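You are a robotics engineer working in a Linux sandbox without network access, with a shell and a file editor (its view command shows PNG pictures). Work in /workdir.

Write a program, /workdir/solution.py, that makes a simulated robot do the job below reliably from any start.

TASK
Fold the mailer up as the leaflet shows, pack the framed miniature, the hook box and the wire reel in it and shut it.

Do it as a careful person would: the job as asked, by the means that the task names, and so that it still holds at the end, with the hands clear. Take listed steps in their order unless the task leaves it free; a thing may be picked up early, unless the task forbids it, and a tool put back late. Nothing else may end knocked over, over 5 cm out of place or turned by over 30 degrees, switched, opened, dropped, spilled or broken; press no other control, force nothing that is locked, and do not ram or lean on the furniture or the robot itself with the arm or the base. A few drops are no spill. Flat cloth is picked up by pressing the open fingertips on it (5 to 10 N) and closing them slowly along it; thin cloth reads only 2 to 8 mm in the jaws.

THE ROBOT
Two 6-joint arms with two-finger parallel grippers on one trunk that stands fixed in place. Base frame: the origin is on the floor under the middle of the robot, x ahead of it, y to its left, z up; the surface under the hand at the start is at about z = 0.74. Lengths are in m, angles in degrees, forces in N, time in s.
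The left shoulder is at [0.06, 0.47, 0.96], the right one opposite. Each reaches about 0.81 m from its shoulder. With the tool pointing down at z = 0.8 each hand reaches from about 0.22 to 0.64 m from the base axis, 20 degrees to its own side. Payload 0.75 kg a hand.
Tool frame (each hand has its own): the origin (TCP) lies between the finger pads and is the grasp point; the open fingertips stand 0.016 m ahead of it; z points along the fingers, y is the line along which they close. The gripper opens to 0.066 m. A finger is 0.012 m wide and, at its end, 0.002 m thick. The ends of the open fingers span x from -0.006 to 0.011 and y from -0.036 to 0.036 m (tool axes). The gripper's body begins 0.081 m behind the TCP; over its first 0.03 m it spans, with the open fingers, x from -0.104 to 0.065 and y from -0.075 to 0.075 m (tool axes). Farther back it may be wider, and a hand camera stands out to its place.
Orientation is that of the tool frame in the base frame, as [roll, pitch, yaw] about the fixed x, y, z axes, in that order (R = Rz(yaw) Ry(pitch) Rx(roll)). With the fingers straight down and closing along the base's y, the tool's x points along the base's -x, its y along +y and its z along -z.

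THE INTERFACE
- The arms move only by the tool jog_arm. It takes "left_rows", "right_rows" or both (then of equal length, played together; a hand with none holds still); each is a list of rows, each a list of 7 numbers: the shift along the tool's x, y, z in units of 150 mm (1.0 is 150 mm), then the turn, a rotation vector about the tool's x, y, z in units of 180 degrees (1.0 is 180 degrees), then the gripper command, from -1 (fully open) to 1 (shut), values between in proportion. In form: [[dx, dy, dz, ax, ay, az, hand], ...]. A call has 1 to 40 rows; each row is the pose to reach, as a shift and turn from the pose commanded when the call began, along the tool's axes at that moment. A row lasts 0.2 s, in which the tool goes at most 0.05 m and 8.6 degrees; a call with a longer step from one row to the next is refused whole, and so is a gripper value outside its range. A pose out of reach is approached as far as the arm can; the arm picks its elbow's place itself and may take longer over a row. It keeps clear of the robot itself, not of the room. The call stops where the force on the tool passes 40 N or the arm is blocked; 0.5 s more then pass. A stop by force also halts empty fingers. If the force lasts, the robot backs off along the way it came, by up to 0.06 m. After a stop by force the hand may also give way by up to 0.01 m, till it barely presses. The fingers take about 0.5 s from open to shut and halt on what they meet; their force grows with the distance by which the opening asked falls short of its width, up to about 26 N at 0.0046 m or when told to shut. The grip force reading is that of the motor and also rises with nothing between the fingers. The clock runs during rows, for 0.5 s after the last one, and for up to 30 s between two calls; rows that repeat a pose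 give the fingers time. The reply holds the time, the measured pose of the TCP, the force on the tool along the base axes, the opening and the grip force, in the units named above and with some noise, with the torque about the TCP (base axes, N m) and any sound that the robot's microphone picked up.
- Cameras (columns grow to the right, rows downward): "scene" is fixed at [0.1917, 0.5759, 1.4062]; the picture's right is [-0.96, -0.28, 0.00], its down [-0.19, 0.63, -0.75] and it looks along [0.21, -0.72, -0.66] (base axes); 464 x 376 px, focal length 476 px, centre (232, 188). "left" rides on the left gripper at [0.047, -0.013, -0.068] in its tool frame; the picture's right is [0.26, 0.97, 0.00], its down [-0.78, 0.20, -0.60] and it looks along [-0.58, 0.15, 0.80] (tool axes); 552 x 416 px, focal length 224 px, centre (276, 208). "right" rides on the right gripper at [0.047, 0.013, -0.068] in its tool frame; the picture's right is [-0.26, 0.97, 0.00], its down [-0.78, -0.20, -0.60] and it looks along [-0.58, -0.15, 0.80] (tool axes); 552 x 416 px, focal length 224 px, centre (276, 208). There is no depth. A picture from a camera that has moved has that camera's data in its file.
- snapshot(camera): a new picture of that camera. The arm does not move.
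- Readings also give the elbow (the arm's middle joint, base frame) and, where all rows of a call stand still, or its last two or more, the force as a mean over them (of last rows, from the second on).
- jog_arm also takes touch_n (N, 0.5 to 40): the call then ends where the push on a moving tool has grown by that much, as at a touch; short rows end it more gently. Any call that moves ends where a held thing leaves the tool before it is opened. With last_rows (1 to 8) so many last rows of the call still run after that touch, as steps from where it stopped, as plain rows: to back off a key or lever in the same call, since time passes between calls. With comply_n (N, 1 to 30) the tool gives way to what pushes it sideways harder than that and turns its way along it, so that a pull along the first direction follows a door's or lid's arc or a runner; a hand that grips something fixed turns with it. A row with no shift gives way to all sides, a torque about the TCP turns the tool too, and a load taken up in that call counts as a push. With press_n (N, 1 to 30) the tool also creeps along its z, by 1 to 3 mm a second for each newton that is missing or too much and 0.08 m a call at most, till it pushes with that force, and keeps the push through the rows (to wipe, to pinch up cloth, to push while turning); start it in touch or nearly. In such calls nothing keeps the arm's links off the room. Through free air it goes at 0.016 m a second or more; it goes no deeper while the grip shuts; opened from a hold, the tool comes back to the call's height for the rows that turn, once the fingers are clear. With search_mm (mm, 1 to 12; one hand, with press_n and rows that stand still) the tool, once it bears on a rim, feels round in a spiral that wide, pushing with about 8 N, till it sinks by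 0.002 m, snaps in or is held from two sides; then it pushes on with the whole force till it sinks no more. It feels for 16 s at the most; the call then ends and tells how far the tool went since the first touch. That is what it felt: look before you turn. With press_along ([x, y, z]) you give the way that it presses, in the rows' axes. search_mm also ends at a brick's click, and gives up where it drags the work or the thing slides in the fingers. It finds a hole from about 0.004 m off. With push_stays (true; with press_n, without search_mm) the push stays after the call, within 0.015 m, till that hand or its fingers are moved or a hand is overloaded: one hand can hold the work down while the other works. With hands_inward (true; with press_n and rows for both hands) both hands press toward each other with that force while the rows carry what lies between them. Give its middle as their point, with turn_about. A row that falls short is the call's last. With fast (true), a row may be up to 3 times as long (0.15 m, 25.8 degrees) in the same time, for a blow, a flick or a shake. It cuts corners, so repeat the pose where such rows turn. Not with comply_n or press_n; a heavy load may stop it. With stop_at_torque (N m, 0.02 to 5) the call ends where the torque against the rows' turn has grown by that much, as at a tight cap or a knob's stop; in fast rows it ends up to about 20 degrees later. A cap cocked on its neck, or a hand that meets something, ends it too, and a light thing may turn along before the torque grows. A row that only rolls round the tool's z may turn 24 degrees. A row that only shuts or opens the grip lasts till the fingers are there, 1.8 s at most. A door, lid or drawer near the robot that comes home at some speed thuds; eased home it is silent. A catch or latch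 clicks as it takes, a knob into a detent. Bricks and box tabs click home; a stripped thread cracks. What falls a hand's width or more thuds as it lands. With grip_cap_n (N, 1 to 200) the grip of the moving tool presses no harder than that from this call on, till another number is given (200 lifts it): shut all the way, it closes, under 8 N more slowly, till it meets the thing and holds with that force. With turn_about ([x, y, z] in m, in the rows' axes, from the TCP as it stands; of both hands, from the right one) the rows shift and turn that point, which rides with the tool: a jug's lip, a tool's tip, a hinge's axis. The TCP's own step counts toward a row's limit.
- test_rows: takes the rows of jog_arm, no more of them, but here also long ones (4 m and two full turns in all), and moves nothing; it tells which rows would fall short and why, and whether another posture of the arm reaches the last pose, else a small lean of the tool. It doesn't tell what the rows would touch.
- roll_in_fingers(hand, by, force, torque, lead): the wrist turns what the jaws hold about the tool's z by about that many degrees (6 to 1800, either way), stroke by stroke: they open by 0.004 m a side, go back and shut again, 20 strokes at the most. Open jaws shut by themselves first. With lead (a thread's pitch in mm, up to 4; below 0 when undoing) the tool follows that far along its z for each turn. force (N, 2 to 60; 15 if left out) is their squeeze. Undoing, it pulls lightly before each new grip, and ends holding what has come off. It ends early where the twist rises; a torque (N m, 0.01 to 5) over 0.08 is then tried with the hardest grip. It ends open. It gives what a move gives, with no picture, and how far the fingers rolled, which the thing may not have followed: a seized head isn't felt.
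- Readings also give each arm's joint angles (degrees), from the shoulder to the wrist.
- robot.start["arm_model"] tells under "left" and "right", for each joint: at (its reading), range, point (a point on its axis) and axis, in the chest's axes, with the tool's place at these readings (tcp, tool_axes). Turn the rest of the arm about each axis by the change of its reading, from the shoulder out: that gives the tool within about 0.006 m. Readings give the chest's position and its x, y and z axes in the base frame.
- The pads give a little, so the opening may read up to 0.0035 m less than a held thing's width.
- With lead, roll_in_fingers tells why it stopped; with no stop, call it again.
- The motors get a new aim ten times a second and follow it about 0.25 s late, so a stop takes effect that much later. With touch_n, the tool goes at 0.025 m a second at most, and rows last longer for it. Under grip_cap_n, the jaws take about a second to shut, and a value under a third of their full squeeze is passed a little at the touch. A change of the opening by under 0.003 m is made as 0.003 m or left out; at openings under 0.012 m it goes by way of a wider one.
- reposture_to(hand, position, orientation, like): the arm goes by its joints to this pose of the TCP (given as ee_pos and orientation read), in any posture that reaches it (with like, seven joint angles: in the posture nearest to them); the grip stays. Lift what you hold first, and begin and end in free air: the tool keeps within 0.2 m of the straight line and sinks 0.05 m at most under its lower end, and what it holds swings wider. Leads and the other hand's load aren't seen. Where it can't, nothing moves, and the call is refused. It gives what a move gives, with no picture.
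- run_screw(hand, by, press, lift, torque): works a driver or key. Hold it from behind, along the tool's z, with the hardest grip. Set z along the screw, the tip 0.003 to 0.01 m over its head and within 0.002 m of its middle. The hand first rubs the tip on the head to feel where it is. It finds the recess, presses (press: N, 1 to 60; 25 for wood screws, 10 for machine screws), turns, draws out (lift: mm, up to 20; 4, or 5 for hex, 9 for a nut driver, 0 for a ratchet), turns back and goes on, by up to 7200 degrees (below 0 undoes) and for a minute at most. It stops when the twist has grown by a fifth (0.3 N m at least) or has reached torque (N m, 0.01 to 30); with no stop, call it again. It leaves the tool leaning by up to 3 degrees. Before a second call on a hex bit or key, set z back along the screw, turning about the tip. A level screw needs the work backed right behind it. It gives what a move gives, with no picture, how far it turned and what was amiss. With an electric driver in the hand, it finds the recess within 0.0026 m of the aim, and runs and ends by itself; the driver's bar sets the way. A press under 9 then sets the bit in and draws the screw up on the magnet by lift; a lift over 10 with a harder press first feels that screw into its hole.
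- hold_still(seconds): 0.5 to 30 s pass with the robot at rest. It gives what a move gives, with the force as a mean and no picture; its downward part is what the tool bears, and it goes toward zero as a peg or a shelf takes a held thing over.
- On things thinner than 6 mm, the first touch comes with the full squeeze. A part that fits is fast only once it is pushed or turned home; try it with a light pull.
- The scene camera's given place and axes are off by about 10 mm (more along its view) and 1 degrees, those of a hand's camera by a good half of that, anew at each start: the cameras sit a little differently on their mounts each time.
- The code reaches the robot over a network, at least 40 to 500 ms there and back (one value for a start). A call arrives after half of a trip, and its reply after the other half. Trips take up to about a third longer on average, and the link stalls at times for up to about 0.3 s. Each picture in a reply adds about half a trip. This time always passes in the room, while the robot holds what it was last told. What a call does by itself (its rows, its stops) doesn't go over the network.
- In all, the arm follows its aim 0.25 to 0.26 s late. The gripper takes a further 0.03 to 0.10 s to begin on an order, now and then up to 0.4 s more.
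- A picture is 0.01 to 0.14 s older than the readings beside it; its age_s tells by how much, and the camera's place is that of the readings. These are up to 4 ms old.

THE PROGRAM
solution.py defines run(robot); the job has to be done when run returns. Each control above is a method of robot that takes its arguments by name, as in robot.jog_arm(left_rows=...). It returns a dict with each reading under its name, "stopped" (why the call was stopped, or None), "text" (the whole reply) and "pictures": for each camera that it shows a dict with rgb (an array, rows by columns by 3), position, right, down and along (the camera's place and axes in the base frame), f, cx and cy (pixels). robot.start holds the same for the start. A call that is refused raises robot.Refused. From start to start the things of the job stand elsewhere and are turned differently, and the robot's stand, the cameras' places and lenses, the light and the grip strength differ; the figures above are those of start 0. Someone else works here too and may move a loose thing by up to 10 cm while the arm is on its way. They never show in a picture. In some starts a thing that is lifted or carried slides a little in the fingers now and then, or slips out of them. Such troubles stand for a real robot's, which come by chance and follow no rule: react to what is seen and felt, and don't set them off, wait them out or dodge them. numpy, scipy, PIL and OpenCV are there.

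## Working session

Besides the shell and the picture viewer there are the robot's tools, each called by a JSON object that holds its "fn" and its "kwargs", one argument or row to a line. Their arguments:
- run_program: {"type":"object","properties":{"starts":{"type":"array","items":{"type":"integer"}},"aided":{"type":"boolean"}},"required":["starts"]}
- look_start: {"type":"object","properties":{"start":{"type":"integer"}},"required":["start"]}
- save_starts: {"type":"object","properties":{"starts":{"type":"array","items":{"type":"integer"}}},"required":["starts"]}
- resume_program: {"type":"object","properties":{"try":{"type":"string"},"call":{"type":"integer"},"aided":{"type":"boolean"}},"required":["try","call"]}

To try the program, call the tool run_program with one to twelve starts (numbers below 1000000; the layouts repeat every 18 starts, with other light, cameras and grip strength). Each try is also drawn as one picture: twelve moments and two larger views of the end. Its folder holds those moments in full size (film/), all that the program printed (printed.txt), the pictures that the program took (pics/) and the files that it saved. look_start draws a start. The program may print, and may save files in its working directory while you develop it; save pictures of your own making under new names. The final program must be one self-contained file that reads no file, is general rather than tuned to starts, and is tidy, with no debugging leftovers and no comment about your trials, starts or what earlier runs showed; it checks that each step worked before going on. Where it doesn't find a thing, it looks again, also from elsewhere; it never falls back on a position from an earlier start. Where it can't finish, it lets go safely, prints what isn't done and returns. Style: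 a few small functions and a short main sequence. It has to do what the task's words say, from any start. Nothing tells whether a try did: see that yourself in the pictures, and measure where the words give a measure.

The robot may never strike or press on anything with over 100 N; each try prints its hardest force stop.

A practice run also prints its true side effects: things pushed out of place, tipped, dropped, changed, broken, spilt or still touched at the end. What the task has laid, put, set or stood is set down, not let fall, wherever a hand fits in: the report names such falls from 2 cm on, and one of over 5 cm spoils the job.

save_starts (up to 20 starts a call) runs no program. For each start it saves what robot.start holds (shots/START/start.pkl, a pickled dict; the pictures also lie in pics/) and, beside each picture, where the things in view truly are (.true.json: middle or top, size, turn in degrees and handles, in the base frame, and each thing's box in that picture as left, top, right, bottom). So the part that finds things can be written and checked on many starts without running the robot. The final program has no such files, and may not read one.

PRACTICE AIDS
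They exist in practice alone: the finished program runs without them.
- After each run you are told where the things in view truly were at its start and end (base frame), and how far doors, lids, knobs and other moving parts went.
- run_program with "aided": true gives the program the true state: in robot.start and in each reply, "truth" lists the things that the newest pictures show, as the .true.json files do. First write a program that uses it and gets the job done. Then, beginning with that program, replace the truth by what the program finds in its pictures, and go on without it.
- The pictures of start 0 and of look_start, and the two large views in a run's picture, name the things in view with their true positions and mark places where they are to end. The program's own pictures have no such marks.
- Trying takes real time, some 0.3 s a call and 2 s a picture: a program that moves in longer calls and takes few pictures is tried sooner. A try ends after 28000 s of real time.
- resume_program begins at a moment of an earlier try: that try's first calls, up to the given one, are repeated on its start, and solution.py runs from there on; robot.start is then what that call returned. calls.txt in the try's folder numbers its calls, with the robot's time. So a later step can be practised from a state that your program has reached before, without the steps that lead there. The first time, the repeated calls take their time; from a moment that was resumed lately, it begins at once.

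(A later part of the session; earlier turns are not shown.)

```bash
cd /workdir && cat src/p4.py
```

```text
# ---------------------------------------------------------------- packing

FINGER_CORNERS = np.array([[x, y, 0] for x in (-10, 10) for y in (-40, 40)])
HAND_CORNERS = np.array([[65, 0, -82], [0, 76, -85], [0, -76, -85], *[[-104, y, z] for y in (-22, 22) for z in (-112, -152)]])


def carry_path(arm, name, turn):
    """Poses from the grasp on a thing, turned so from its place in the box, round the lid to that place."""
    thing, start, s = THINGS[name], arm.in_frame(placed(arm.job.things[name])[1])[0], arm.side
    (x, y), beside = thing.place, min(320, 235 + abs(turn))
    stops = np.array([(*start[:2], 8, turn), (*start[:2], 44, turn), (start[0], s * max(abs(start[1]), beside), 44, turn),
                      (20, s * beside, 44, 0), (x - 16, s * 235, 44, 0), (x - 16, s * 200, 92, 0), (x - 16, y, 92, 0),
                      (x - 6, y, 80, 0), (x - 4, y, 26, 0), (x, y, CARD + 8, 0)])
    steps = [*stops[:2], *np.linspace(*stops[2:4], 2 + int(abs(turn) / 10)), *stops[4:]]
    return [(step[:3], rot(Z, step[3]) @ arm.hand(0, thing.lean, 180)) for step in steps]


def lane(arm):
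    """A place beside the box where the hand has room to turn."""
    return vec(10, 345 * arm.side, 130)


def room_among_things(job, name, points):
    """How far points of the mailer's frame lie from the other things on the table."""
    axes, origin = placed(job.spot)
    outlines = [thing_slabs(other, spot)[0][0, :, :2].astype('f4') for other, spot in job.things.items() if other != name]
    return min((-cv2.pointPolygonTest(outline, point[:2], True) for outline in outlines for point in points @ axes.T + origin),
               default=99)


def ease(arm, name, turn):
    """The least margin of the joints, and of the hand from the other things, the leaflet, the mailer and the robot's stand."""
    path = carry_path(arm, name, turn)
    (axes, origin), (p, R) = placed(arm.job.spot), path[0]
    beside_fingers = room_among_things(arm.job, name, p + FINGER_CORNERS @ R.T)
    path = [(q, R) for q in np.linspace(lane(arm), p + 80 * Z, 5)] + path
    joints = np.array([arm.joints(p, R) for p, R in path])
    if abs(np.diff(joints, axis=0)).max() > 2:
        return -99
    corners = np.vstack([p + HAND_CORNERS @ R.T for p, R in path[:-5]])
    in_base = corners @ axes.T + origin
    margins = [room_at(arm.job.room, in_base), np.max(in_base[:, ::2] - (170, 845), 1),
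               np.max(abs(corners) - (56, 105, 66), 1), np.max(abs(corners - 58 * X) - (8, 148, 230), 1)]
    return min(beside_fingers, np.min(margins) / 3, *map(joint_room, joints))


def grasp_turns(job, name):
    """The turns from its place in the box at which the hand can take the thing."""
    if len(THINGS[name].outline) > 4:
        return np.arange(-360, 360, 20)
    return (job.things[name][2] - job.spot[2]) % 180 + np.arange(-360, 181, 180)


def best_turn(arm, name):
    """The turn with the easiest path, or None where the thing lies out of reach."""
    margins = {turn: ease(arm, name, turn) for turn in grasp_turns(arm.job, name)}
    turn = max(margins, key=lambda turn: min(margins[turn], 10) - abs(turn) / 100)
    return turn if margins[turn] > 2 else None


def search_table(job, name):
    """Look over both sides of the table, beginning where the thing was last seen; tells whether it lies there."""
    for arm in job.arms if job.things.pop(name, Y)[1] > 0 else job.arms[::-1]:
        arm.park()
        spots = (spot_thing(view, name) for view in chain([snap(arm)], overview(arm)))
        spot = next((spot for spot in spots if spot is not None), None)
        arm.park()
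        if spot is not None:
            job.things[name] = spot
            return True
    return False


def things_in_box(arm):
    look(arm)
    views = []
    for y in (60, -20):
        arm.travel(vec(-25, y * arm.side, 140), arm.hand(0, 20), OPEN)
        views.append(snap(arm))
    arm.park()
    return {name for name in THINGS for view in views if seen_in_box(view, name)}


def search_thing(job, name):
    if not search_table(job, name):
        if not any(name in things_in_box(arm) for arm in job.arms):
            raise Trouble(f'the {name} is not in sight')
        job.packed.add(name)


def hover(arm, name, p, R):
    """Go to a pose above the thing and look at it once more; tells whether it still lies as it did."""
    job, before = arm.job, arm.job.things[name]
    arm.travel(lane(arm), R, OPEN)
    for share in 1, 0.7:
        arm.go((share * p + (1 - share) * lane(arm), R))
        view = snap(arm)
        seen = {other: spot for other in job.things if (spot := spot_thing(view, other)) is not None}
        job.things |= seen
        if name in seen:
            arm.go((p, R))
            return np.linalg.norm((seen[name] - before)[:2]) < 15
    search_thing(job, name)
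    return False


def drag_way(arm, name):
    """The shift that brings the thing nearest to a place beside the box, and keeps it clear of the other things."""
    axes, origin = placed(arm.job.spot)
    points = (thing_slabs(name, arm.job.things[name])[0][0] - origin) @ axes

    def cost(shift):
        rooms = [room_among_things(arm.job, name, points + share * shift) for share in (0.2, 0.4, 0.6, 0.8, 1)]
        crowding = 20 * max(0, 4 - min(rooms)) + 5 * max(0, 25 - rooms[-1])
        return np.linalg.norm(points.mean(0) + shift - vec(60, 330 * arm.side, 0)) + crowding

    return min((vec(*polar(length, way), 0) for length in (35, 75) for way in range(0, 360, 15)), key=cost)


def drag_thing(arm, name):
    """Press on the thing and draw it to where it is easier to take."""
    def top():
        return arm.in_frame(placed(arm.job.things[name])[1])[0] + THINGS[name].height * Z

    p = top()
    away = p - arm.in_frame(vec(60, 470 * arm.side, 0))[0]
    turn = rot(Z, np.degrees(np.arctan2(away[1], away[0])))
    R = next((turn @ arm.hand(0, k) for k in range(10, 45, 5) if arm.joints(p, turn @ arm.hand(0, k))[1] < np.radians(60)),
             turn @ arm.hand(0, 45))
    if hover(arm, name, p - 85 * R[:, 2], R):
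        p = top()
        arm.go((p + 12 * Z, R, 16))
        arm.go((p,), (p, R, None, -5 * Z), step=5)
        to = p + drag_way(arm, name)
        arm.go((to, R, None, -5 * Z), (to,), (to + 70 * Z, R, OPEN), step=10)
        arm.job.things[name][:2] += (placed(arm.job.spot)[0] @ (to - p))[:2]


def holds(arm, name):
    return abs(arm.width + 1 - THINGS[name].width) < 5


def carry(arm, name, path):
    """Take the thing along the path into the box; if that fails with it in the hand, put it back."""
    arm.go((path[0][0] + 22 * Z, path[0][1]))
    arm.go(path[0], step=6)
    if arm.lag()[2] > 4:
        raise Trouble(f'the fingers came down on the {name}')
    arm.jaws(THINGS[name].width + 3)
    arm.jaws(0)
    done = 1
    try:
        for end, step in ((2, 10), (len(path) - 5, 20), (len(path) - 3, 20), (len(path) - 1, 10), (len(path), 5)):
            if not holds(arm, name):
                raise Trouble(f'the {name} is not in the fingers')
            arm.go(*path[done:end], step=step)
            done = end
        if not holds(arm, name) or arm.lag()[2] > 9:
            raise Trouble(f'the {name} did not go down into the box')
    except Trouble:
        if holds(arm, name):
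            arm.go(*path[:done][::-1], step=15)
            arm.jaws(OPEN)
        raise
    arm.jaws(min(OPEN, THINGS[name].width + 6))
    arm.go(*path[-2:-5:-1], step=12)
    arm.go(path[-5])


def withdraw(arm):
    p, R = arm.pose(arm.goal)
    arm.go((vec(p[0], p[1], max(p[2], 100)), R), (lane(arm),))
    arm.park()


def fetch(arm, name):
    """Put the thing into the box, or else bring that nearer: draw it within reach, or see where it has gone."""
    job, turn = arm.job, best_turn(arm, name)
    if turn is None:
        return drag_thing(arm, name)
    p, R = carry_path(arm, name, turn)[0]
    if hover(arm, name, p + 80 * Z, R):
        turns = grasp_turns(job, name)
        carry(arm, name, carry_path(arm, name, turns[abs(turns - turn).argmin()]))
        job.packed.add(name)
        del job.things[name]


def pack(job, name):
    for _ in range(8):
        if name not in job.things and name not in job.packed:
            search_thing(job, name)
        if name in job.packed:
            return
        arm = job.left if job.left.in_frame(placed(job.things[name])[1])[0][1] > 0 else job.right
        look(arm)
        if centre_box(job):
            continue
        try:
            fetch(arm, name)
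            withdraw(arm)
        except Trouble as trouble:
            print(trouble)
            arm.draw_back(70, OPEN)
            withdraw(arm)
            job.packed.discard(name)
            search_thing(job, name)
    raise Trouble(f'the {name} cannot be picked up')


# ---------------------------------------------------------------- the steps

def survey(job):
    """Calibrate both arms on the flat blank, and find the things and the free table."""
    start_views = [View(arm, job.robot.start['pictures'][arm.name]) for arm in job.arms]
    views, tips, fits = list(overview(job.right)), {}, []
    job.spot = search_mailer(start_views + views, vec(*WORK_SPOT), {})
    for arm in job.arms:
        own = []
        for p, R in calibration_poses(arm):
            arm.travel(p, R, OPEN)
            own.append(snap(arm))
        tips[arm] = find_fingertips(own)
        values, support = calibrate(own, {arm: tips[arm]}, align(arm, own[::2], job.spot), (20, 12, 8, 5, 3))
        if support < 90 * len(own):
            raise Trouble('the flat blank is not seen well enough')
        job.spot = values[:3]
        fits.append(values)
        views += own + (list(overview(arm)) if arm is job.left else [])
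    job.spot = calibrate(views, tips, np.r_[(fits[0][:3] + fits[1][:3]) / 2, fits[0][3:], fits[1][3:]], (8, 5, 3, 3))[0][:3]
    job.table = map_table(views, job.spot)
    job.room = room_map(without_things(job.table))
    for name in THINGS:
        spots = [spot for spot in (spot_thing(view, name) for view in views) if spot is not None]
        if spots:
            job.things[name] = min(spots, key=lambda spot: np.linalg.norm((spots - spot)[:, :2], axis=1).sum())
    for arm in job.arms[::-1]:
        arm.park()


def panel(arm, name):
    return name if name in PANELS else f'{arm.name} {name}'


def expect(arm, angles):
    """Tell the next look which bends may have come about; paired panels are those on this arm's side."""
    arm.job.expected |= {panel(arm, name): angle for name, angle in angles.items()}


def bend(arm, action, least, expected):
    """Do the action, and again if need be, till the first of the expected panels is seen bent by at least that angle."""
    job, name = arm.job, panel(arm, next(iter(expected)))
    for tries in range(4):
        if tries or job.angles[name] < least:
            look(arm)
        if job.angles[name] >= least:
            return
        if tries < 3:
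            check_hold(job.other(arm))
            expect(arm, expected)
            try:
                action(arm)
            except Trouble as trouble:
                print(trouble)
                let_go(arm)
    raise Trouble(f'the {name} panel is not bent far enough')


@contextmanager
def held(arm, hold, *where):
    """This hand holds the mailer while the other one works."""
    look(arm)
    hold(arm, *where)
    yield arm.job.other(arm)
    let_go(arm)


def bring_within_reach(job):
    if any(arm.lean_to_reach(vec(80, 105 * arm.side, 0), 15) > 22 for arm in job.arms):
        arm = min(job.arms, key=lambda arm: arm.joints(CARD * Z, arm.hand())[1])
        look(arm)
        drag_blank(arm)
        job.other(arm).park()


def fold_back_ears(job):
    for holder in job.right, job.left:
        with held(holder, hold_base) as arm:
            bend(arm, fold_back_ear, 75, {'back ear': 92})


def start_walls(job):
    """With the lid off the table, there is room to slide the mailer to where both arms reach all of it."""
    left, right = job.arms
    if job.angles['back'] < 24:
        with held(left, hold_base, 0, 45):
            bend(right, lambda arm: bend_back_wall(arm, 72), 24, {'back': 34})
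    if job.angles['front'] < 16:
        take_back_ear(right)
        slide_to(right, better_spot(job, job.angles))
        let_go(right)
        look(left)
        bend(right, start_front_wall, 16, {'front': 30})
    with held(left, hold_base, -22, 45, 22):
        bend(right, lambda arm: bend_back_wall(arm, 93), 42, {'back': 50})


def raise_front_wall(job):
    with held(job.left, hold_base, 28, 28, 8, 18) as arm:
        bend(arm, fold_front_wall, 76, {'front': 86, 'left front ear': -3, 'right front ear': -3})
        job.angles['front'] = min(job.angles['front'], 86)  # seen edge-on, the wall may seem to lean inward
        bend(arm, start_side_flap, 11, {'inner wall': 22, 'wall top': 3})
    with held(job.right, hold_base, 0, 25) as arm:
        bend(arm, start_side_flap, 11, {'inner wall': 22, 'wall top': 3})


def fold_front_ears(job):
    for holder in job.arms:
        with held(holder, hold_front_wall) as arm:
            bend(arm, fold_front_ear, 75, {'front ear': 92})
            if arm is job.left:
                steer_front_wall(holder, 94)
                job.angles['front'] = 86


def roll_side_wall(arm):
    """The tabs click as they take. A wall that stands without that is pressed: it then takes, or springs back."""
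    job, loose = arm.job, {'outer wall': 51, 'wall top': 45, 'inner wall': 40}
    bend(arm, raise_side_wall, 30, {'outer wall': 44, 'wall top': 6, 'inner wall': 38})
    if arm.name not in job.creased:
        expect(arm, loose)
        crease_wall_top(arm)
        job.creased.add(arm.name)
    job.heard = ''
    for force in 14, 19, 24, None:
        bend(arm, roll_wall, 78, {'outer wall': 90, 'wall top': 80, 'inner wall': 99})
        if 'click' in job.heard or not force:
            return
        expect(arm, loose)
        press_wall_top(arm, force)
        job.wait(3)
        let_go(arm)
        look(arm)


def roll_side_walls(job):
    for holder, hold in (job.right, raise_back_wall), (job.left, hold_side_wall):
        if job.angles[job.other(holder).name + ' outer wall'] < 78:
            expect(holder, {'back': 46} if hold is raise_back_wall else {})
            with held(holder, hold) as arm:
                roll_side_wall(arm)


def centre_box(job):
    """Slide the box to a better spot if there is one; tells whether it did."""
    spot = better_spot(job, job.angles, 165)
    if apart(spot, job.spot) < 45:
        return False
    arm = job.left if job.spot[1] + spot[1] > 0 else job.right
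    look(arm)
    hold_side_wall(arm, 1)
    slide_to(arm, spot)
    let_go(arm)
    return True


def pack_things(job):
    for name in THINGS:
        pack(job, name)
    for name in THINGS.keys() - things_in_box(job.left):
        if search_table(job, name):
            job.packed.remove(name)
            raise Trouble(f'the {name} lies outside the box')
    job.table = without_things(job.table)


def fold_lid_flaps(job):
    centre_box(job)
    for holder in job.arms:
        with held(holder, hold_side_wall) as arm:
            bend(arm, crease_tuck, 40, {'tuck': 58, 'lid': 2})
            bend(arm, crease_wing, 28, {'wing': 44, 'lid': 2})
            bend(arm, fold_wing, 78, {'wing': 100, 'lid': -3})


def close_lid(job):
    if job.angles['lid'] < 20:
        centre_box(job)
    with held(job.left, hold_wall_top) as arm:
        bend(arm, tip_lid, 25, {'lid': 35})
        bend(arm, shut_lid, 79, {'lid': 90, 'tuck': 90})
        hold_lid(arm)
    let_go(arm)


STEPS = {'look the table over': survey,
         'bring the blank within reach': bring_within_reach,
         'fold the back ears': fold_back_ears,
         'start the front and back walls': start_walls,
         'raise the front wall': raise_front_wall,
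         'fold the front ears': fold_front_ears,
         'roll the side walls over': roll_side_walls,
         'slide the box within reach': centre_box,
         'pack the things': pack_things,
         'fold the lid wings and the tuck flap': fold_lid_flaps,
         'shut the lid': close_lid}


def hands_off(job):
    for arm in job.arms:
        for move in let_go, Arm.park:
            try:
                move(arm)
                break
            except Trouble as trouble:
                print(trouble)


def attempt(job, step):
    """Try a step up to three times; tells whether it worked."""
    for _ in range(3):
        try:
            step(job)
            return True
        except Exception as trouble:
            print(trouble)
            hands_off(job)
    return False


def run(robot):
    job, to_do = Job(robot), list(STEPS)
    while to_do and attempt(job, STEPS[to_do[0]]):
        to_do.pop(0)
    print('Not done: ' + ', '.join(to_do) if to_do else 'The mailer is folded, packed and shut.')
```

```bash
cd /workdir && cat src/p1.py
```

```text
"""Fold a roll-end mailer, pack three things in it and shut it.

Unless said otherwise, lengths are in mm and angles in degrees, in the mailer's frame: the origin lies on
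the table under the middle of its base, x points toward the lid, y to the left and z up.
"""
from collections import namedtuple
from contextlib import contextmanager
from functools import cached_property
from itertools import chain

import cv2
import numpy as np
from scipy.spatial.transform import Rotation

X, Y, Z = np.eye(3)
TABLE, TABLE_FRONT = 740.0, 260
CARD = 3.0
WORK_SPOT = (365, -15, 0)  # x, y and yaw in the base frame at which both arms reach all of the mailer


class Trouble(Exception):
    """A step did not work."""


# ---------------------------------------------------------------- geometry

def vec(*values):
    return np.array(values, float)


def unit(v):
    return np.asarray(v, float) / np.linalg.norm(v)


def rot(axis, angle):
    return cv2.Rodrigues(unit(axis) * np.radians(angle))[0]


def polar(radius, angle):
    return radius * vec(np.cos(np.radians(angle)), np.sin(np.radians(angle)))


def placed(spot):
    """Axes and origin, in the base frame, of a frame that lies on the table at (x, y, yaw)."""
    return rot(Z, spot[2]), vec(spot[0], spot[1], TABLE)


# ---------------------------------------------------------------- the blank

Panel = namedtuple('Panel', 'parent pivot axis outline')
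SIDE_NAME = {1: 'left', -1: 'right'}
BASE_X, EAR_Y, WALL_Y, LID_Y = 54.0, 100.0, 99.7, 92.0
LID_HINGE, LID_LENGTH, WALL_HEIGHT = vec(54, 0, 65.1), 104.4, 66.0


def make_panels():
    """Each panel of the flat blank with its parent, its hinge and its outline (anticlockwise)."""
    def both(half):
        return half + [(x, -y) for x, y in half[::-1]]

    ear = [(56, 100), (56, 144), (60, 148), (100, 148), (113, 124), (114.5, 100)]
    wing = [(118, 92), (122, 105), (130, 117), (145, 132), (165, 146), (196, 146), (214, 92)]
    table = {'base': (None, (54, 0), (0, 1), both([(-54, 103.2), (54, 103.2)])),
             'front': ('base', (-54, 0), (0, 1), both([(-116.5, 100), (-54, 100)])),
             'back': ('base', (54, 0), (0, -1), both([(54, 100), (117.6, 100)])),
             'lid': ('back', (117.6, 0), (0, -1), both([(117.6, 92), (222, 92)])),
             'tuck': ('lid', (222, 0), (0, -1), both([(222, 89), (261, 89), (270, 86.6), (276.6, 80), (279, 71)]))}
    for s, side in SIDE_NAME.items():
        for name, parent, y, points in (
                ('outer wall', 'base', 103.2, [(-54.5, 103.2), (-54.5, 166.3), (54.5, 166.3), (54.5, 103.2)]),
                ('wall top', side + ' outer wall', 166.3, [(-51, 166.3), (-51, 173.2), (51, 173.2), (51, 166.3)]),
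                ('inner wall', side + ' wall top', 173.2, [(-51, 173.2), (-48, 234), (48, 234), (51, 173.2)]),
                ('front ear', 'front', 100, [(-x, y) for x, y in ear]),
                ('back ear', 'back', 100, ear),
                ('wing', 'lid', 92, wing)):
            table[f'{side} {name}'] = (parent, (0, s * y), (s, 0), [(x, s * y) for x, y in points])
    panels = {}
    for name, (parent, pivot, axis, points) in table.items():
        q = np.array(points, 'f4')
        q = q if cv2.contourArea(q, True) > 0 else q[::-1]
        panels[name] = Panel(parent, vec(*pivot, 0), vec(*axis, 0), np.c_[q, np.zeros(len(q))])
    return panels


PANELS = make_panels()


def panel_frames(angles):
    """For each panel, the turn and shift that take it from the flat blank to its place."""
    frames = {None: (np.eye(3), Z * CARD / 2)}
    for name, panel in PANELS.items():
        turn, (R, t) = rot(panel.axis, angles.get(name, 0.0)), frames[panel.parent]
        frames[name] = R @ turn, t + R @ (panel.pivot - turn @ panel.pivot)
    del frames[None]
    return frames


# ---------------------------------------------------------------- the arms

UPPER, FORE, HAND, KINK = 305.9, 300.0, 199.7, np.radians(11.31)
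TIP = vec(3, 0, 16)
OPEN = 66.0
DOWN = np.diag([-1.0, 1, -1])
GIVE = np.radians([0.6, 0.2, 0.27, 0.9, 0.55, 1.0]) / 1000
# How much is unknown: joint offsets, bend for each N m, shoulder shift, camera shift and turn, edge blur.
ARM_SPREAD = np.r_[0.7, 1, 1, 3, 3, 3, [0.6] * 6, 0.5, 0.5, 1.5, [6] * 3, [0.6] * 3, 0.5]
Way = namedtuple('Way', 'p R gap force', defaults=(None, None, (0, 0, 0)))


def about_y(a):
    return np.array([[np.cos(a), 0, np.sin(a)], [0, 1, 0], [-np.sin(a), 0, np.cos(a)]])


def about_z(a):
    return np.array([[np.cos(a), -np.sin(a), 0], [np.sin(a), np.cos(a), 0], [0, 0, 1]])


def links(q):
    """Points (from the shoulder) and axes of the six joints, and the tool's axes, at joint angles in radians."""
    waist = about_z(q[0])
    fore = waist @ about_y(q[1] + q[2])
    rolled = fore @ about_z(q[3])
    tool = rolled @ about_y(q[4]) @ about_z(q[5])
    elbow = UPPER * (waist @ about_y(q[1] + KINK))[:, 2]
    wrist = elbow + FORE * fore[:, 2]
    points = np.array([0 * Z, 0 * Z, elbow, wrist, wrist, wrist])
    return points, np.array([Z, waist[:, 1], waist[:, 1], fore[:, 2], rolled[:, 1], tool[:, 2]]), tool


def forward(side, q):
    points, _, tool = links(q)
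    return vec(60, 470 * side, 960) + points[3] + HAND * tool[:, 2], tool


def inverse(side, p, R):
    w = p - HAND * R[:, 2] - vec(60, 470 * side, 960)
    d = min(np.linalg.norm(w), UPPER + FORE - 0.001)
    waist, slope = np.arctan2(w[1], w[0]), np.arctan2(np.hypot(w[0], w[1]), w[2])
    upper = slope - np.arccos((UPPER ** 2 + d * d - FORE ** 2) / (2 * UPPER * d)) - KINK
    fore = slope + np.arccos((FORE ** 2 + d * d - UPPER ** 2) / (2 * FORE * d))
    M = (about_z(waist) @ about_y(fore)).T @ R
    return vec(waist, upper, fore - upper, np.arctan2(M[1, 2], M[0, 2]), np.arccos(np.clip(M[2, 2], -1, 1)),
               np.arctan2(M[2, 1], -M[2, 0]))


def loads(q):
    """Torque of the arm's weight on each joint, in N m."""
    points, axes, tool = links(q)
    elbow, wrist = points[2:4]
    mass = vec(0.79, 0.73, 0.115, 0.6)
    middles = np.array([0.68 * elbow, elbow + 190 * axes[3], wrist + 47 * axes[5], wrist + tool @ vec(-20, 0, 105)])
    moments = np.array([mass[k:] @ (middles[k:] - point) for k, point in zip((0, 0, 1, 2, 2, 3), points)])
    return 0.00981 * (moments[:, 0] * axes[:, 1] - moments[:, 1] * axes[:, 0])


def joint_room(q):
    """How far the joints are from their limits and from a straight wrist."""
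    q = np.degrees(q)
    return min(70 - q[1], q[2] - 10, 126 - q[4], q[4] - 3, 175 - abs(q[3]), 175 - abs(q[5]))


def fractions(n, ease):
    """Shares of a way in n steps; easing out keeps the soft joints from swinging past its end."""
    return np.r_[1:n, n - vec(0.45, 0.15, 0) if ease else n] / n


def camera_pose(picture):
    axes = np.c_[picture['right'], picture['down'], picture['along']]
    return 1000 * vec(*picture['position']), Rotation.from_matrix(axes).as_matrix()


class Arm:
    """Moves the point between the fingertips, allowing for the joints' offsets, sag, friction and give."""

    def __init__(self, job, side):
        self.job, self.side, self.name = job, side, SIDE_NAME[side]
        self.read(job.robot.start)
        (p, R), (eye, axes) = self.seen, camera_pose(job.robot.start['pictures'][self.name])
        self.mount = R.T @ (eye - p), R.T @ axes
        self.calibrate(0 * ARM_SPREAD)
        self.rebase()
        self.goal, self.gap, self.push = self.q, OPEN, np.zeros(3)

    def calibrate(self, values):
        offset, bend, self.shift, lens_shift, lens_turn, self.blur = np.split(values, [6, 12, 15, 18, 21])
        self.offset, self.bend = np.radians([offset, bend])
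        self.lens = self.mount[0] + lens_shift, cv2.Rodrigues(np.radians(lens_turn))[0] @ self.mount[1]

    def read(self, reply):
        self.seen = (1000 * vec(*reply[self.name + '_ee_pos']),
                     Rotation.from_euler('xyz', reply[self.name + '_orientation'], degrees=True).as_matrix())
        self.q = inverse(self.side, *self.seen)
        self.width = 1000 * reply[self.name + '_width']
        self.force = vec(*reply[self.name + '_ft_force'])

    def rebase(self):
        """Take it that the arm is told to stay where it is."""
        self.aim, self.way, self.sure = self.q, np.zeros(6), True
        self.told = self.order(self.q)

    def order(self, q):
        """The pose to ask for so that the joints come to rest at q."""
        torque = loads(q)
        sag = vec(0, 0.2, -0.25, 0, -0.05, 0) + torque * [0, 0.129, 0.245, 0.7, 0.45, 0]
        friction = vec(0.28, 0.11, 0.3, 0.15, 0.17, 0.27) + abs(torque) * [0, 0.09, 0.065, 0, 0, 0]
        return forward(self.side, q + np.radians(self.way * friction - sag))

    def pose(self, q=None):
        """Where the fingertips are at these joint readings."""
        q = self.q if q is None else q
        p, R = forward(self.side, q + self.offset + self.bend * loads(q))
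        return self.in_frame(p + R @ TIP - self.shift, R)

    def joints(self, p, R, force=(0, 0, 0)):
        """Joint readings at which the fingertips are at p and push with that force."""
        axes, origin = placed(self.job.spot)
        q = inverse(self.side, axes @ (p - R @ TIP) + origin + self.shift, axes @ R)
        points, joint_axes, tool = links(q)
        levers = np.cross(joint_axes, points[3] + tool @ (TIP + HAND * Z) - points)
        return q - self.offset - self.bend * loads(q) + GIVE * (levers @ axes @ force)

    def hand(self, tilt=0, lean=0, spin=0):
        """Fingers down and closing along y, then spun, with the wrist tilted to its own side and leant to the front."""
        return rot(Y, -lean) @ rot(X, -self.side * tilt) @ DOWN @ rot(Z, spin)

    def lean_to_reach(self, p, tilt, least=0, spin=0):
        """The least lean with which the arm reaches p with ease."""
        leans = range(least, 31, 2)
        return next((k for k in leans if self.joints(p, self.hand(tilt, k, spin))[1] < np.radians(63)), leans[-1])

    def go(self, *ways, step=25):
        """Straight lines through the waypoints; a waypoint keeps the last turn and gap unless it gives new ones."""
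        last, rows = Way(*self.pose(self.goal), self.gap, self.push), []
        for count, way in enumerate((Way(*way) for way in ways), 1):
            way = Way(vec(*way.p), last.R if way.R is None else way.R, last.gap if way.gap is None else way.gap,
                      vec(*way.force))
            turn = cv2.Rodrigues(last.R.T @ way.R)[0].ravel()
            n = int(max((np.linalg.norm(way.p - last.p) + 40 * np.linalg.norm(turn)) / step,
                        np.linalg.norm(way.force - last.force) / 3, np.degrees(np.linalg.norm(turn)) / 6) - 0.001) + 1
            for t in fractions(n, count == len(ways) and np.linalg.norm(way.p - last.p) > 9 * n):
                rows.append((self.joints(last.p + t * (way.p - last.p), last.R @ cv2.Rodrigues(t * turn)[0],
                                         last.force + t * (way.force - last.force)), way.gap))
            last = way
        self.goal, self.gap, self.push = self.joints(last.p, last.R), last.gap, last.force
        self.play(rows)

    def travel(self, p, R, gap=None):
        """Through free air, by the joints."""
        start, self.goal = self.aim, self.joints(vec(*p), R)
        self.gap, self.push = self.gap if gap is None else gap, np.zeros(3)
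        path = [forward(self.side, start + (self.goal - start) * t) for t in np.linspace(0, 1, 11)]
        worst = max(max(np.linalg.norm(b[0] - a[0]) / 28, np.linalg.norm(b[1] - a[1]) / 0.15) for a, b in zip(path, path[1:]))
        n = int(10 * worst) + 1
        self.play([(start + (self.goal - start) * t, self.gap) for t in fractions(n, True)])

    def jaws(self, gap):
        self.gap = gap
        self.play([(self.aim, gap)])

    def play(self, rows):
        """Send rows of joint angles and gaps; carry on where the robot only stops because card gave way in the jaws."""
        while rows:
            before, (p0, R0), coded = (self.aim, self.told), self.told, []
            for q, gap in rows[:40]:
                self.way = np.clip(self.way + (q - self.aim) / np.radians(0.04), -1, 1)
                self.aim, self.told = q, self.order(q)
                turn = cv2.Rodrigues(R0.T @ self.told[1])[0].ravel()
                coded.append(np.r_[R0.T @ (self.told[0] - p0) / 150, turn / np.pi, 1 - 2 * gap / OPEN].round(7).tolist())
            try:
                reply = self.job.call('jog_arm', **{self.name + '_rows': coded})
            except self.job.robot.Refused as refusal:
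                self.aim, self.told = before
                self.goal = self.aim
                raise Trouble(f'the {self.name} arm refused a move: {refusal}')
            stop = reply['stopped']
            if stop and 'left the tool' in stop:
                self.job.recover(self)
                rows = rows[int(stop.split('row ')[1].split()[0]) - 1:]
                continue
            if stop:
                self.goal, self.push = self.q, np.zeros(3)
                self.job.recover(self)
                raise Trouble(f'the {self.name} arm was stopped: {stop}')
            rows = rows[40:]
            if 'out of reach' in reply['text']:
                self.fall_short()

    def fall_short(self):
        """The robot only came near a pose; a hand that presses in the right place all the same is left to it."""
        if self.push.any() and np.linalg.norm(self.lag()) < 5:
            self.sure = False
            return
        goal, failed = self.goal, self.push.any() or np.linalg.norm(self.pose()[0] - self.pose(self.aim)[0]) > 10
        self.settle()
        if failed:
            raise Trouble(f'the {self.name} arm does not reach')
        self.goal = goal

    def settle(self):
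        """In free air: make sure of the pose that the robot holds as commanded."""
        self.rebase()
        self.goal, self.push = self.q, np.zeros(3)
        try:
            self.job.call('reposture_to', hand=self.name, position=(self.told[0] / 1000).tolist(),
                          orientation=Rotation.from_matrix(self.told[1]).as_euler('xyz', degrees=True).tolist())
        except self.job.robot.Refused:
            pass

    def in_frame(self, p, R=np.eye(3)):
        """A pose of the base frame in the mailer's frame."""
        axes, origin = placed(self.job.spot)
        return axes.T @ (p - origin), axes.T @ R

    def lag(self):
        return self.pose()[0] - self.pose(self.goal)[0]

    def draw_back(self, distance=80, gap=None):
        """Let go and back off along the fingers."""
        p, R = self.pose(self.goal)
        self.go((p, R))
        if gap is not None:
            self.jaws(gap)
        self.go((p - distance * R[:, 2], R), step=15)

    def park(self):
        """Up, and out to this arm's own side, where its camera has the mailer in view."""
        p, R = self.pose(self.goal)
        self.go((p, R), (vec(p[0], p[1], max(p[2], 130)), R))
        home = vec(-55, 200 * self.side, 175)
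        self.travel(home, self.hand(24, self.lean_to_reach(home, 24, 4)), OPEN)
        if not self.sure or np.linalg.norm(self.lag()) > 3:
            self.settle()


class Job:
    """The robot, and what is known of the mailer."""

    def __init__(self, robot):
        self.robot, self.heard, self.things, self.creased, self.packed = robot, '', {}, set(), set()
        self.table, self.room, self.random = None, None, np.random.default_rng(1)
        self.spot, self.angles, self.expected = vec(*WORK_SPOT), dict.fromkeys(PANELS, 0.0), {}
        self.arms = self.left, self.right = Arm(self, 1), Arm(self, -1)
        for arm in self.arms:
            arm.settle()

    def call(self, control, **arguments):
        reply = getattr(self.robot, control)(**arguments)
        for arm in self.arms:
            arm.read(reply)
        self.heard += ' '.join(line for line in reply['text'].splitlines() if 'heard' in line)
        return reply

    def wait(self, seconds):
        self.call('hold_still', seconds=seconds)

    def other(self, arm):
        return self.left if arm is self.right else self.right

    def recover(self, stopped):
        """A stop takes the push off both arms: give it back to the one that holds the work."""
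        for arm in self.arms:
            arm.rebase()
        holder = self.other(stopped)
        if holder.push.any():
            force, holder.push = holder.push, np.zeros(3)
            holder.go((*holder.pose(holder.goal), None, force))
```

```bash
cd /workdir && cat src/p2.py
```

```text
# ---------------------------------------------------------------- seeing

def rim(outline):
    """Points about 5 mm apart on an anticlockwise outline, and the outward normal at each."""
    points, normals = [], []
    for a, b in zip(outline, np.roll(outline, -1, 0)):
        n = max(1, round(np.linalg.norm(b - a) / 5))
        points += [a + (b - a) * (i + 0.5) / n for i in range(n)]
        normals += [np.cross(unit(b - a), Z)] * n
    return np.array(points), np.array(normals)


RIMS = {name: rim(panel.outline) for name, panel in PANELS.items()}


def slab(spot, points, normals, thickness, R, t):
    """A flat piece in the base frame: its rim points, their normals, and the way from them to one face."""
    axes, origin = placed(spot)
    R = axes @ R
    return np.array([points @ R.T + axes @ t + origin, normals @ R.T, 0 * points + thickness / 2 * R[:, 2]])


def mailer_slabs(spot, angles):
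    return [slab(spot, *RIMS[name], CARD, *frame) for name, frame in panel_frames(angles).items()]


def balanced(rgb):
    """The picture without its colour cast, judged by the green table, and with overexposed card made warm again."""
    blown = rgb[..., 0] > max(170, 0.95 * np.percentile(rgb[::2, ::2, 0], 99))
    pixels = cv2.resize(rgb, None, fx=0.25, fy=0.25, interpolation=cv2.INTER_AREA).reshape(-1, 3)
    felt = pixels[(pixels[:, 1] > 1.05 * pixels[:, ::2].max(1)) & (pixels[:, 1] > 60)]
    if len(felt) > 200:
        rgb = rgb * np.float32(vec(0.318, 0.377, 0.305) / np.median(felt / felt.sum(1)[:, None], 0))
    blown &= (abs(rgb[..., 2] / (rgb[..., 1] + 1) - 0.74) < 0.09) & (rgb[..., 0] > 0.91 * rgb[..., 1])
    return np.maximum(rgb, (blown * rgb[..., 2])[..., None] * np.float32([1.58, 1.34, 1]))


class View:
    """A picture from a hand camera."""

    def __init__(self, arm, picture):
        self.arm, self.f, self.middle = arm, picture['f'], vec(picture['cx'], picture['cy']) - 0.5
        eye, axes = camera_pose(picture)
        R = axes @ arm.mount[1].T
        self.q = inverse(arm.side, eye - R @ arm.mount[0], R)
        self.loads, self.rgb = loads(self.q), balanced(picture['rgb'].astype('f4'))
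        self.place()

    def place(self):
        """Work out where the camera was, by the arm's present calibration."""
        arm = self.arm
        p, R = forward(arm.side, self.q + arm.offset + arm.bend * self.loads)
        self.eye, self.axes = p - arm.shift + R @ arm.lens[0], R @ arm.lens[1]

    def depth(self, points):
        return (points - self.eye) @ self.axes[:, 2]

    def project(self, points):
        local = (points - self.eye) @ self.axes
        return local[:, :2] / np.maximum(local[:, 2:], 1) * self.f + self.middle

    def on_plane(self, pixels, height):
        rays = np.c_[(pixels - self.middle) / self.f, np.ones(len(pixels))] @ self.axes.T
        return self.eye + rays * (TABLE + height - self.eye[2]) / np.minimum(rays[:, 2:], -0.05)

    def silhouette(self, slabs, shrink=1):
        mask = np.zeros(np.array(self.rgb.shape[:2]) // shrink, 'u1')
        for points, _, half in slabs:
            corners = np.vstack([points + half, points - half])
            pixels = self.project(corners[self.depth(corners) > 15])
            if len(pixels) > 2:
                cv2.fillConvexPoly(mask, cv2.convexHull(np.int32(((pixels + 0.5) / shrink - 0.5) * 16)), 1, shift=4)
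        return mask

    @cached_property
    def colours(self):
        """For each kind of surface, the pixels that may show it."""
        soft = cv2.GaussianBlur(self.rgb, (0, 0), 1)
        total = soft.sum(2) + 10
        red, green, blue = np.moveaxis(soft, 2, 0) / total
        ruddy, yellow, dark = red - green, green - blue, total < 0.36 * np.percentile(total, 70)
        kinds = {'table': (ruddy < -0.025) & (yellow > 0.025) & (yellow < 0.13),
                 'card': 2 * ruddy + yellow > 0.15,
                 'framed miniature': (ruddy > -0.025) & (ruddy < 0.5 * yellow) & (yellow > 0.14) | (total > 560) & (abs(ruddy) < 0.025),
                 'hook box': (ruddy + yellow < -0.08) & (yellow < -0.03),
                 'wire reel': (ruddy > 0.08) & (yellow < 0.45 * ruddy)}
        return {kind: pixels & ~dark for kind, pixels in kinds.items()} | {'dark': dark}

    @cached_property
    def card_votes(self):
        """At half size: above zero on card, below on what lies behind it, zero on the fingers and on the brown floor."""
        votes = np.select([self.colours[kind] for kind in ('dark', 'card', 'table')], [0, 1, -1], -0.5).astype('f4')
        votes = cv2.resize(votes, None, fx=0.5, fy=0.5, interpolation=cv2.INTER_AREA)
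        pixels = 2 * np.argwhere(votes > 0)[:, ::-1]
        votes[votes > 0] *= self.on_plane(pixels, 0)[:, 0] > TABLE_FRONT
        return votes

    def find_edges(self, slabs, reach):
        """Pair the slabs' visible outline with edges in the picture: rim index, face, pixel and normal of each pair."""
        points, normals, half = np.concatenate(slabs, 1)
        pixels = self.project(points)
        along = self.project(points + np.cross(normals, half) / np.linalg.norm(half, axis=1)[:, None]) - pixels
        across = along[:, ::-1] * [1, -1] / (np.linalg.norm(along, axis=1)[:, None] + 1e-9)
        out, face = (np.sign(np.sum((self.project(points + d) - pixels) * across, 1))[:, None] for d in (normals, half))
        across, face = across * out, face * out
        pixels, mask = self.project(points + face * half), self.silhouette(slabs)
        inside = (self.depth(points) > 30) & np.all((pixels > 6) & (pixels < np.array(mask.shape[::-1]) - 7), 1)
        index = np.flatnonzero(inside)
        for offset in (2, 5):
            index = index[mask[tuple(np.int32(pixels[index] + offset * across[index] + 0.5).T[::-1])] == 0]
        if not len(index):
            return index, face[index], pixels[index], across[index]
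        pixels, across, steps = pixels[index], across[index], np.arange(-reach - 3, reach + 3.1, 0.5)
        lines = [(pixels + k * across[:, ::-1] * [1, -1])[:, None] + steps[:, None] * across[:, None] for k in (-1, 0, 1)]
        profile = sum(cv2.remap(self.rgb, line.astype('f4'), None, cv2.INTER_LINEAR, borderMode=cv2.BORDER_REPLICATE)
                      for line in lines) / 3
        signal, fits = card_step(profile)
        drop = sum(signal[:, 6 - k:-6 - k] - signal[:, 6 + k:k - 6] for k in (1, 2, 3)) / 3
        before, at, after = drop[:, :-2], drop[:, 1:-1], drop[:, 2:]
        merit = np.where(fits[:, 1:-1] & (at >= before) & (at > after) & (at > 5), at / (1 + (steps[7:-7] / reach) ** 2), 0)
        best = np.arange(len(index)), merit.argmax(1)
        shift = steps[7:-7][best[1]] + (before - after)[best] / 4 / np.minimum((before + after - 2 * at)[best], -1e-6)
        good = merit[best] > 0
        return index[good], face[index[good]], (pixels + shift[:, None] * across)[good], across[good]


def card_step(profile):
    """Card is warmer in colour than the table and the leaflet, and these are not as dark as the fingers."""
    signal, total = profile @ vec(1, -0.6, -0.4), profile.sum(2) + 10
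    warmth = signal / total
    inner, outer = np.s_[:, :-12], np.s_[:, 12:]
    return signal, (warmth[inner] - warmth[outer] > 0.045) & (warmth[inner] > 0.03) & (total[outer] > 0.3 * total[inner])


def fit(views, shape, start, spread, reaches, extra=lambda: []):
    """Adjust the values that shape() turns into slabs till their outline lies on the pictures' edges.

    Gives the values and the number of rim points that then lie on an edge.
    """
    def misfit(values):
        points, _, half = np.concatenate(shape(values), 1)
        return np.concatenate([np.sum((view.project(points[i] + face * half[i]) - pixels) * across, 1) + view.arm.blur
                               for view, (i, face, pixels, across) in zip(views, pairs)] + [extra()])

    values = start
    for reach in reaches:
        slabs = shape(values)
        pairs = [view.find_edges(slabs, reach) for view in views]
        miss = left = misfit(values)
        slope = np.array([(misfit(values + nudge / 100) - miss) * 100 for nudge in np.diag(spread)])
        for scale in reach * vec(1, 0.5, 0.3, 0.2, 0.2, 0.2):
            weighed = slope / (1 + (left / scale) ** 2)
            change = -np.linalg.solve(weighed @ slope.T + np.eye(len(start)), weighed @ miss + (values - start) / spread)
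            left = miss + change @ slope
        values = values + change * spread
    return values, np.sum(abs(misfit(values)) < 1)


def climb(score, values, steps, scales):
    """Pattern search for the highest score; gives the score and the values."""
    best = score(values)
    for scale in scales:
        moved = True
        while moved:
            moved = False
            for move in scale * np.vstack([np.diag(steps), -np.diag(steps)]):
                trial = score(values + move)
                if trial > best:
                    best, values, moved = trial, values + move, True
    return best, values


def snap(arm):
    arm.job.wait(0.5)
    return View(arm, arm.job.robot.snapshot(camera=arm.name)['pictures'][arm.name])


def cover(views, spot, angles):
    """How well the mailer's silhouette covers the card in these pictures."""
    slabs = mailer_slabs(spot, angles)
    return sum(np.sum(view.card_votes * view.silhouette(slabs, 2)) for view in views)


def search_mailer(views, spot, angles):
    """Roughly where the mailer is, even if far from that spot; the leaflet's drawings lie beyond the search."""
    def score(spot):
        return cover(views, spot, angles) if np.all(abs(spot - WORK_SPOT) < (150, 250, 70)) else -np.inf

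    return max((climb(score, spot + turn * Z, vec(4, 4, 1.5), (8, 4, 2, 1)) for turn in (0, -30, 30)), key=lambda r: r[0])[1]


def fit_mailer(views, spot, angles, expected):
    """The spot, the bends and the support that pictures give, if the expected bends may or may not have come about."""
    changed, most = list(expected), [max(angle, angles[name]) + 20 for name, angle in expected.items()]

    def search(start):
        def score(values):
            if np.any(values[3:] > most):
                return -np.inf
            return cover(views, values[:3], angles | dict(zip(changed, values[3:]))) - np.sum(abs(values - start) / steps) * 4

        steps = np.r_[1, 1, 0.5, [4] * len(changed)]
        return climb(score, start, steps, (8, 4, 2, 1))

    starts = [np.r_[spot, [guess[name] for name in changed]] for guess in (expected, angles)[:1 + bool(expected)]]
    values = max(map(search, starts), key=lambda r: r[0])[1]
    bent = changed + [name for name in PANELS if angles[name] and name not in changed]
    start = np.r_[values, [angles[name] for name in bent[len(changed):]]]
    spread = np.r_[2, 2, 1, [3] * len(changed), [1] * (len(bent) - len(changed))]
    values, support = fit(views, lambda values: mailer_slabs(values[:3], angles | dict(zip(bent, values[3:]))), start, spread,
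                          (8, 5, 3, 3))
    return values[:3], angles | dict(zip(bent, values[3:])), support


def lies_on_lid(view):
    """Whether the half-folded blank has rocked over backward."""
    job = view.arm.job
    angles = job.angles | job.expected

    def score(base):
        return climb(lambda spot: cover([view], spot, angles | {'base': base}), job.spot, vec(2, 2, 1), (4, 2, 1))[0]

    return 15 < angles['back'] < 60 and not job.other(view.arm).push.any() and score(angles['back']) > score(0)


def more_views(arm):
    """Ever more pictures of the mailer, from the parking place on; lid and wing show well only from the side and from above."""
    views = [snap(arm)]
    if lies_on_lid(views[0]):
        hold_base(arm, -10, 165)
        let_go(arm)
        views = [snap(arm)]
    for x, y, z, tilt, lean, spin in ((0, 230, 175, 15, 10, 90), (-15, 110, 230, 5, 20, 0)):
        if 'lid' not in arm.job.expected:
            yield views
        arm.travel(vec(x, y * arm.side, z), arm.hand(tilt, lean, spin * arm.side), OPEN)
        views.append(snap(arm))
        arm.park()
    yield views


def look(arm):
    """Bring the mailer's spot and bends up to date; if they don't fit, search widely, and doubt every bend."""
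    job = arm.job
    for views in more_views(arm):
        for wide in False, True:
            spot = search_mailer(views, job.spot, job.angles | job.expected) if wide else job.spot
            doubted = {name: angle for name, angle in job.angles.items() if angle and wide and len(views) > 1}
            spot, angles, support = fit_mailer(views, spot, job.angles, doubted | job.expected)
            if support >= 45 + 60 * len(views):
                job.spot, job.angles, job.expected = spot, angles, {}
                return
    raise Trouble('the mailer is not in sight')


# ---------------------------------------------------------------- calibration

FINGERTIP_CORNERS = np.array([[8, -33, 16], [-2.2, -33, 16], [8, 33, 16], [-2.2, 33, 16]])


def fingertip_pixels(arm, view):
    local = (FINGERTIP_CORNERS - arm.lens[0]) @ arm.lens[1]
    return local[:, :2] / local[:, 2:] * view.f + view.middle


def calibration_poses(arm, count=14):
    """Varied poses, like those of the work, from which the camera sees the flat blank."""
    random, poses, (axes, origin) = arm.job.random, [], placed(arm.job.spot)
    for _ in range(4000):
        spin = np.linspace(-50, 130, count)[len(poses)] + random.uniform(-25, 25)
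        R = arm.hand(random.uniform(0, 50), random.uniform(-15, 35), spin * arm.side)
        sight = R @ vec(-0.3, 0.05 * arm.side, 0.95)
        target = vec(30, 30 * arm.side, 0) + random.normal(0, 25, 3) * [1, 1, 0]
        p = target - sight * random.uniform(160, 300) + R @ (TIP - arm.lens[0])
        q, forwards = arm.joints(p, R), [(axes @ (p - d * R[:, 2]) + origin)[0] for d in (0, 135)]
        if sight[2] < -0.55 and p[2] > 60 and p[0] < 130 and min(forwards) > 260 and joint_room(q) > 8 and abs(q[3]) < 2.1:
            poses.append((p, R))
            if len(poses) == count:
                return poses
    raise Trouble('the blank lies out of reach')


def overview(arm):
    """Pictures of this arm's side of the table; the hand ends well clear of the mailer."""
    for x, y, lean, spin in ((500, 270, 5, 0), (480, 320, 0, -70), (330, 330, 0, 0), (400, 400, 0, 20)):
        arm.travel(*arm.in_frame(vec(x, y * arm.side, TABLE + 210), arm.hand(10, lean, spin * arm.side)), OPEN)
        yield snap(arm)


def find_fingertips(views):
    """The pixels of FINGERTIP_CORNERS: the dark fingers are all that the pictures have in common."""
    grey = cv2.GaussianBlur(np.percentile([view.rgb.mean(2) for view in views], 60, 0).astype('f4'), (0, 0), 0.7)
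    level = np.mean(np.percentile(grey[100:300], (10, 60)))
    near = np.ones((9, 9))
    level = np.where(cv2.morphologyEx(np.uint8(grey < level), cv2.MORPH_GRADIENT, near),
                     (cv2.dilate(grey, near) + cv2.erode(grey, near)) / 2, level)
    dark = np.uint8(cv2.resize(grey - level, None, fx=4, fy=4) < 0)
    dark[:, dark.shape[1] // 2] = 0  # the gripper's rail may join the fingers
    labels = cv2.connectedComponents(cv2.morphologyEx(dark, cv2.MORPH_OPEN, near))[1]
    corners = []
    for side, columns in ((1, np.s_[:480]), (-1, np.s_[-480:])):
        finger_mask = np.uint8(labels == np.bincount(labels[800:1520, columns].ravel())[1:].argmax() + 1)
        contour = max(cv2.findContours(finger_mask, cv2.RETR_EXTERNAL, cv2.CHAIN_APPROX_NONE)[0], key=len)
        contour = (contour[::4 * side, 0] + 0.5) / 4 - 0.5
        contour = np.roll(contour, 90 - np.argmax(contour @ [0.6 * side, -0.8]), 0)
        knee = 40 + np.argmax(abs((contour[40:90] - contour[90]) @ ((contour[40] - contour[90])[::-1] * [1, -1])))
        lines = []
        for stretch in contour[95:135], contour[knee + 3:87], contour[knee - 40:knee - 3]:
            du, dv, u, v = cv2.fitLine(stretch.astype('f4'), cv2.DIST_HUBER, 0, 0.01, 0.01).ravel()
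            lines.append(np.cross([u, v, 1], [u + du, v + dv, 1]))
        corners += [np.cross(line, lines[1]) for line in lines[::2]]
    return np.array([corner[:2] / corner[2] for corner in corners])


def align(arm, views, spot):
    """A rough start for calibrate: the blank's spot and the wrist's offsets by which its silhouettes fit best."""
    def errors(wrist):
        return np.r_[0, 0, 0, wrist, 0 * ARM_SPREAD[6:]]

    def score(values):
        arm.calibrate(errors(values[3:]))
        for view in views:
            view.place()
        return cover(views, values[:3], {})

    values = climb(score, np.r_[spot, 0, 0, 0], vec(4, 4, 1.5, 0.7, 0.7, 0.7), (6, 3, 1.5, 0.7))[1]
    return np.r_[values[:3], errors(values[3:])]


def calibrate(views, tips, start, reaches):
    """Fit the blank's spot and the errors of the arms in tips, which gives each one's fingertip pixels."""
    def shape(values):
        for arm, own in zip(tips, values[3:].reshape(len(tips), -1)):
            arm.calibrate(own)
        for view in views:
            view.place()
        return [slab(values[:3], *RIMS[name], CARD, np.eye(3), Z * CARD / 2) for name in PANELS]

    def extra():
        return np.repeat([fingertip_pixels(arm, views[0]) - pixels for arm, pixels in tips.items()], 20)

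    return fit(views, shape, start, np.r_[50, 50, 10, np.tile(ARM_SPREAD, len(tips))], reaches, extra=extra)


# ---------------------------------------------------------------- finding things

def oblong(length, width):
    return np.array([[1, 1, 0], [-1, 1, 0], [-1, -1, 0], [1, -1, 0]]) * vec(length, width, 0) / 2


# A thing is gripped across its y. The lean keeps the hand clear of lid and front wall at the thing's place in the box.
Thing = namedtuple('Thing', 'outline width height place lean')
THINGS = {'framed miniature': Thing(oblong(84, 58), 58, 16, (3, 34), 17),
          'hook box': Thing(oblong(38, 55), 55, 17, (31, -35), 30),
          'wire reel': Thing(np.array([[*polar(22, a), 0] for a in range(0, 360, 10)]), 44, 17, (-17, -38), 3)}


def thing_slabs(name, spot):
    thing = THINGS[name]
    return [slab(spot, *rim(thing.outline), thing.height, np.eye(3), Z * thing.height / 2)]


def patches(view, name):
    """The outlines of the largest patches of a thing's colour; by glare and shade, parts of it may have the card's."""
    for pixels in view.colours[name], view.colours[name] | view.colours['card']:
        mask = cv2.morphologyEx(np.uint8(pixels), cv2.MORPH_CLOSE, np.ones((5, 5)))
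        yield from sorted(cv2.findContours(mask, cv2.RETR_EXTERNAL, cv2.CHAIN_APPROX_NONE)[0], key=len)[-8:]


def spot_thing(view, name):
    """Where the thing lies on the table, if this picture shows all of it."""
    thing, colours, found = THINGS[name], view.colours, []
    for patch in patches(view, name):
        points = view.on_plane(patch[:, 0], thing.height)
        middle, size, yaw = cv2.minAreaRect(points[:, :2].astype('f4'))
        share = size[0] * size[1] / cv2.contourArea(thing.outline[:, :2].astype('f4'))
        on_table = room_at(view.arm.job.room, placed((*middle, 0))[1][None])[0] > 0
        if not (0.3 < share < 2.5 and on_table and np.linalg.norm(points[0] - view.eye) < 450):
            continue
        hull = cv2.fillConvexPoly(np.uint8(colours[name]), cv2.convexHull(patch), 1) > 0
        votes = np.select([hull, colours['dark'], colours['table']], [1, 0, -1], 0.2).astype('f4')
        score, spot = max((climb(lambda spot: np.sum(votes * view.silhouette(thing_slabs(name, spot))), vec(*middle, yaw + turn),
                                 vec(1, 1, 2), (4, 2, 1, 0.5)) for turn in (0, 90)), key=lambda r: r[0])
        inside = view.silhouette(thing_slabs(name, spot))
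        ring = cv2.dilate(inside, np.ones((21, 21))) > cv2.dilate(inside, np.ones((11, 11)))
        alone = colours['table'][ring].mean() > 0.4 and (colours['card'] | colours[name])[ring].mean() < 0.2
        whole = not inside[[0, -1]].any() and not inside[:, [0, -1]].any()
        if alone and whole and colours[name][inside > 0].mean() > 0.1:
            found.append((score / inside.sum(), spot))
    match, spot = max(found, key=lambda r: r[0], default=(0, None))
    return spot if match >= 0.6 else None


def seen_in_box(view, name):
    """Whether the thing's colour shows through the box's opening."""
    pixels = np.argwhere(cv2.erode(np.uint8(view.colours[name]), np.ones((3, 3))))[:, ::-1]
    axes, origin = placed(view.arm.job.spot)
    places = np.array([(view.on_plane(pixels, height) - origin) @ axes for height in (20, WALL_HEIGHT)])
    return np.all(abs(places) < (BASE_X, LID_Y, 99), (0, 2)).sum() > 40


CELL, MAP_CORNER = 4, vec(100, -700)


def paint(grid, slabs, margin, value):
    for points, normals, _ in slabs:
        cv2.fillPoly(grid, [np.int32(((points + margin * normals)[:, :2] - MAP_CORNER) / CELL + 0.5)[:, ::-1]], value)


def map_table(views, spot):
    """A grid over the base frame's x and y that marks the bare table, the air before it and the flat blank at that spot."""
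    cells = np.stack(np.mgrid[:200, :350], 2) * CELL + MAP_CORNER
    points = np.c_[cells.reshape(-1, 2), np.full(200 * 350, TABLE)]
    votes = np.zeros((200, 350), 'f4')
    for view in views:
        near = (view.depth(points) > 30) & (np.linalg.norm(points - view.eye, axis=1) < 3 * (view.eye[2] - TABLE))
        pixels = np.where(near[:, None], view.project(points), -9).reshape(200, 350, 2).astype('f4')
        bare = np.select([view.colours['dark'], view.colours['table']], [0, 1], -0.6).astype('f4')
        votes += cv2.remap(bare, pixels, None, cv2.INTER_NEAREST)
    free = np.uint8(votes > 0)
    paint(free, mailer_slabs(spot, {}), 12, 1)
    free[:(TABLE_FRONT + 20 - int(MAP_CORNER[0])) // CELL] = 1
    return cv2.medianBlur(free, 3)


def without_things(free):
    return cv2.morphologyEx(free, cv2.MORPH_CLOSE, np.ones((25, 25)))


def room_map(free):
    """For each cell, how far the nearest obstacle is; below zero inside one."""
    return CELL * (cv2.distanceTransform(free, cv2.DIST_L2, 5) - cv2.distanceTransform(1 - free, cv2.DIST_L2, 5))


def room_at(room, points):
    """The room round points of the base frame; there is more higher up, for the leaflet leans back."""
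    cells = np.clip(np.int32((points[:, :2] - MAP_CORNER) / CELL + 0.5), 0, np.array(room.shape) - 1)
    return room[tuple(cells.T)] + 0.45 * (points[:, 2] - TABLE)
```

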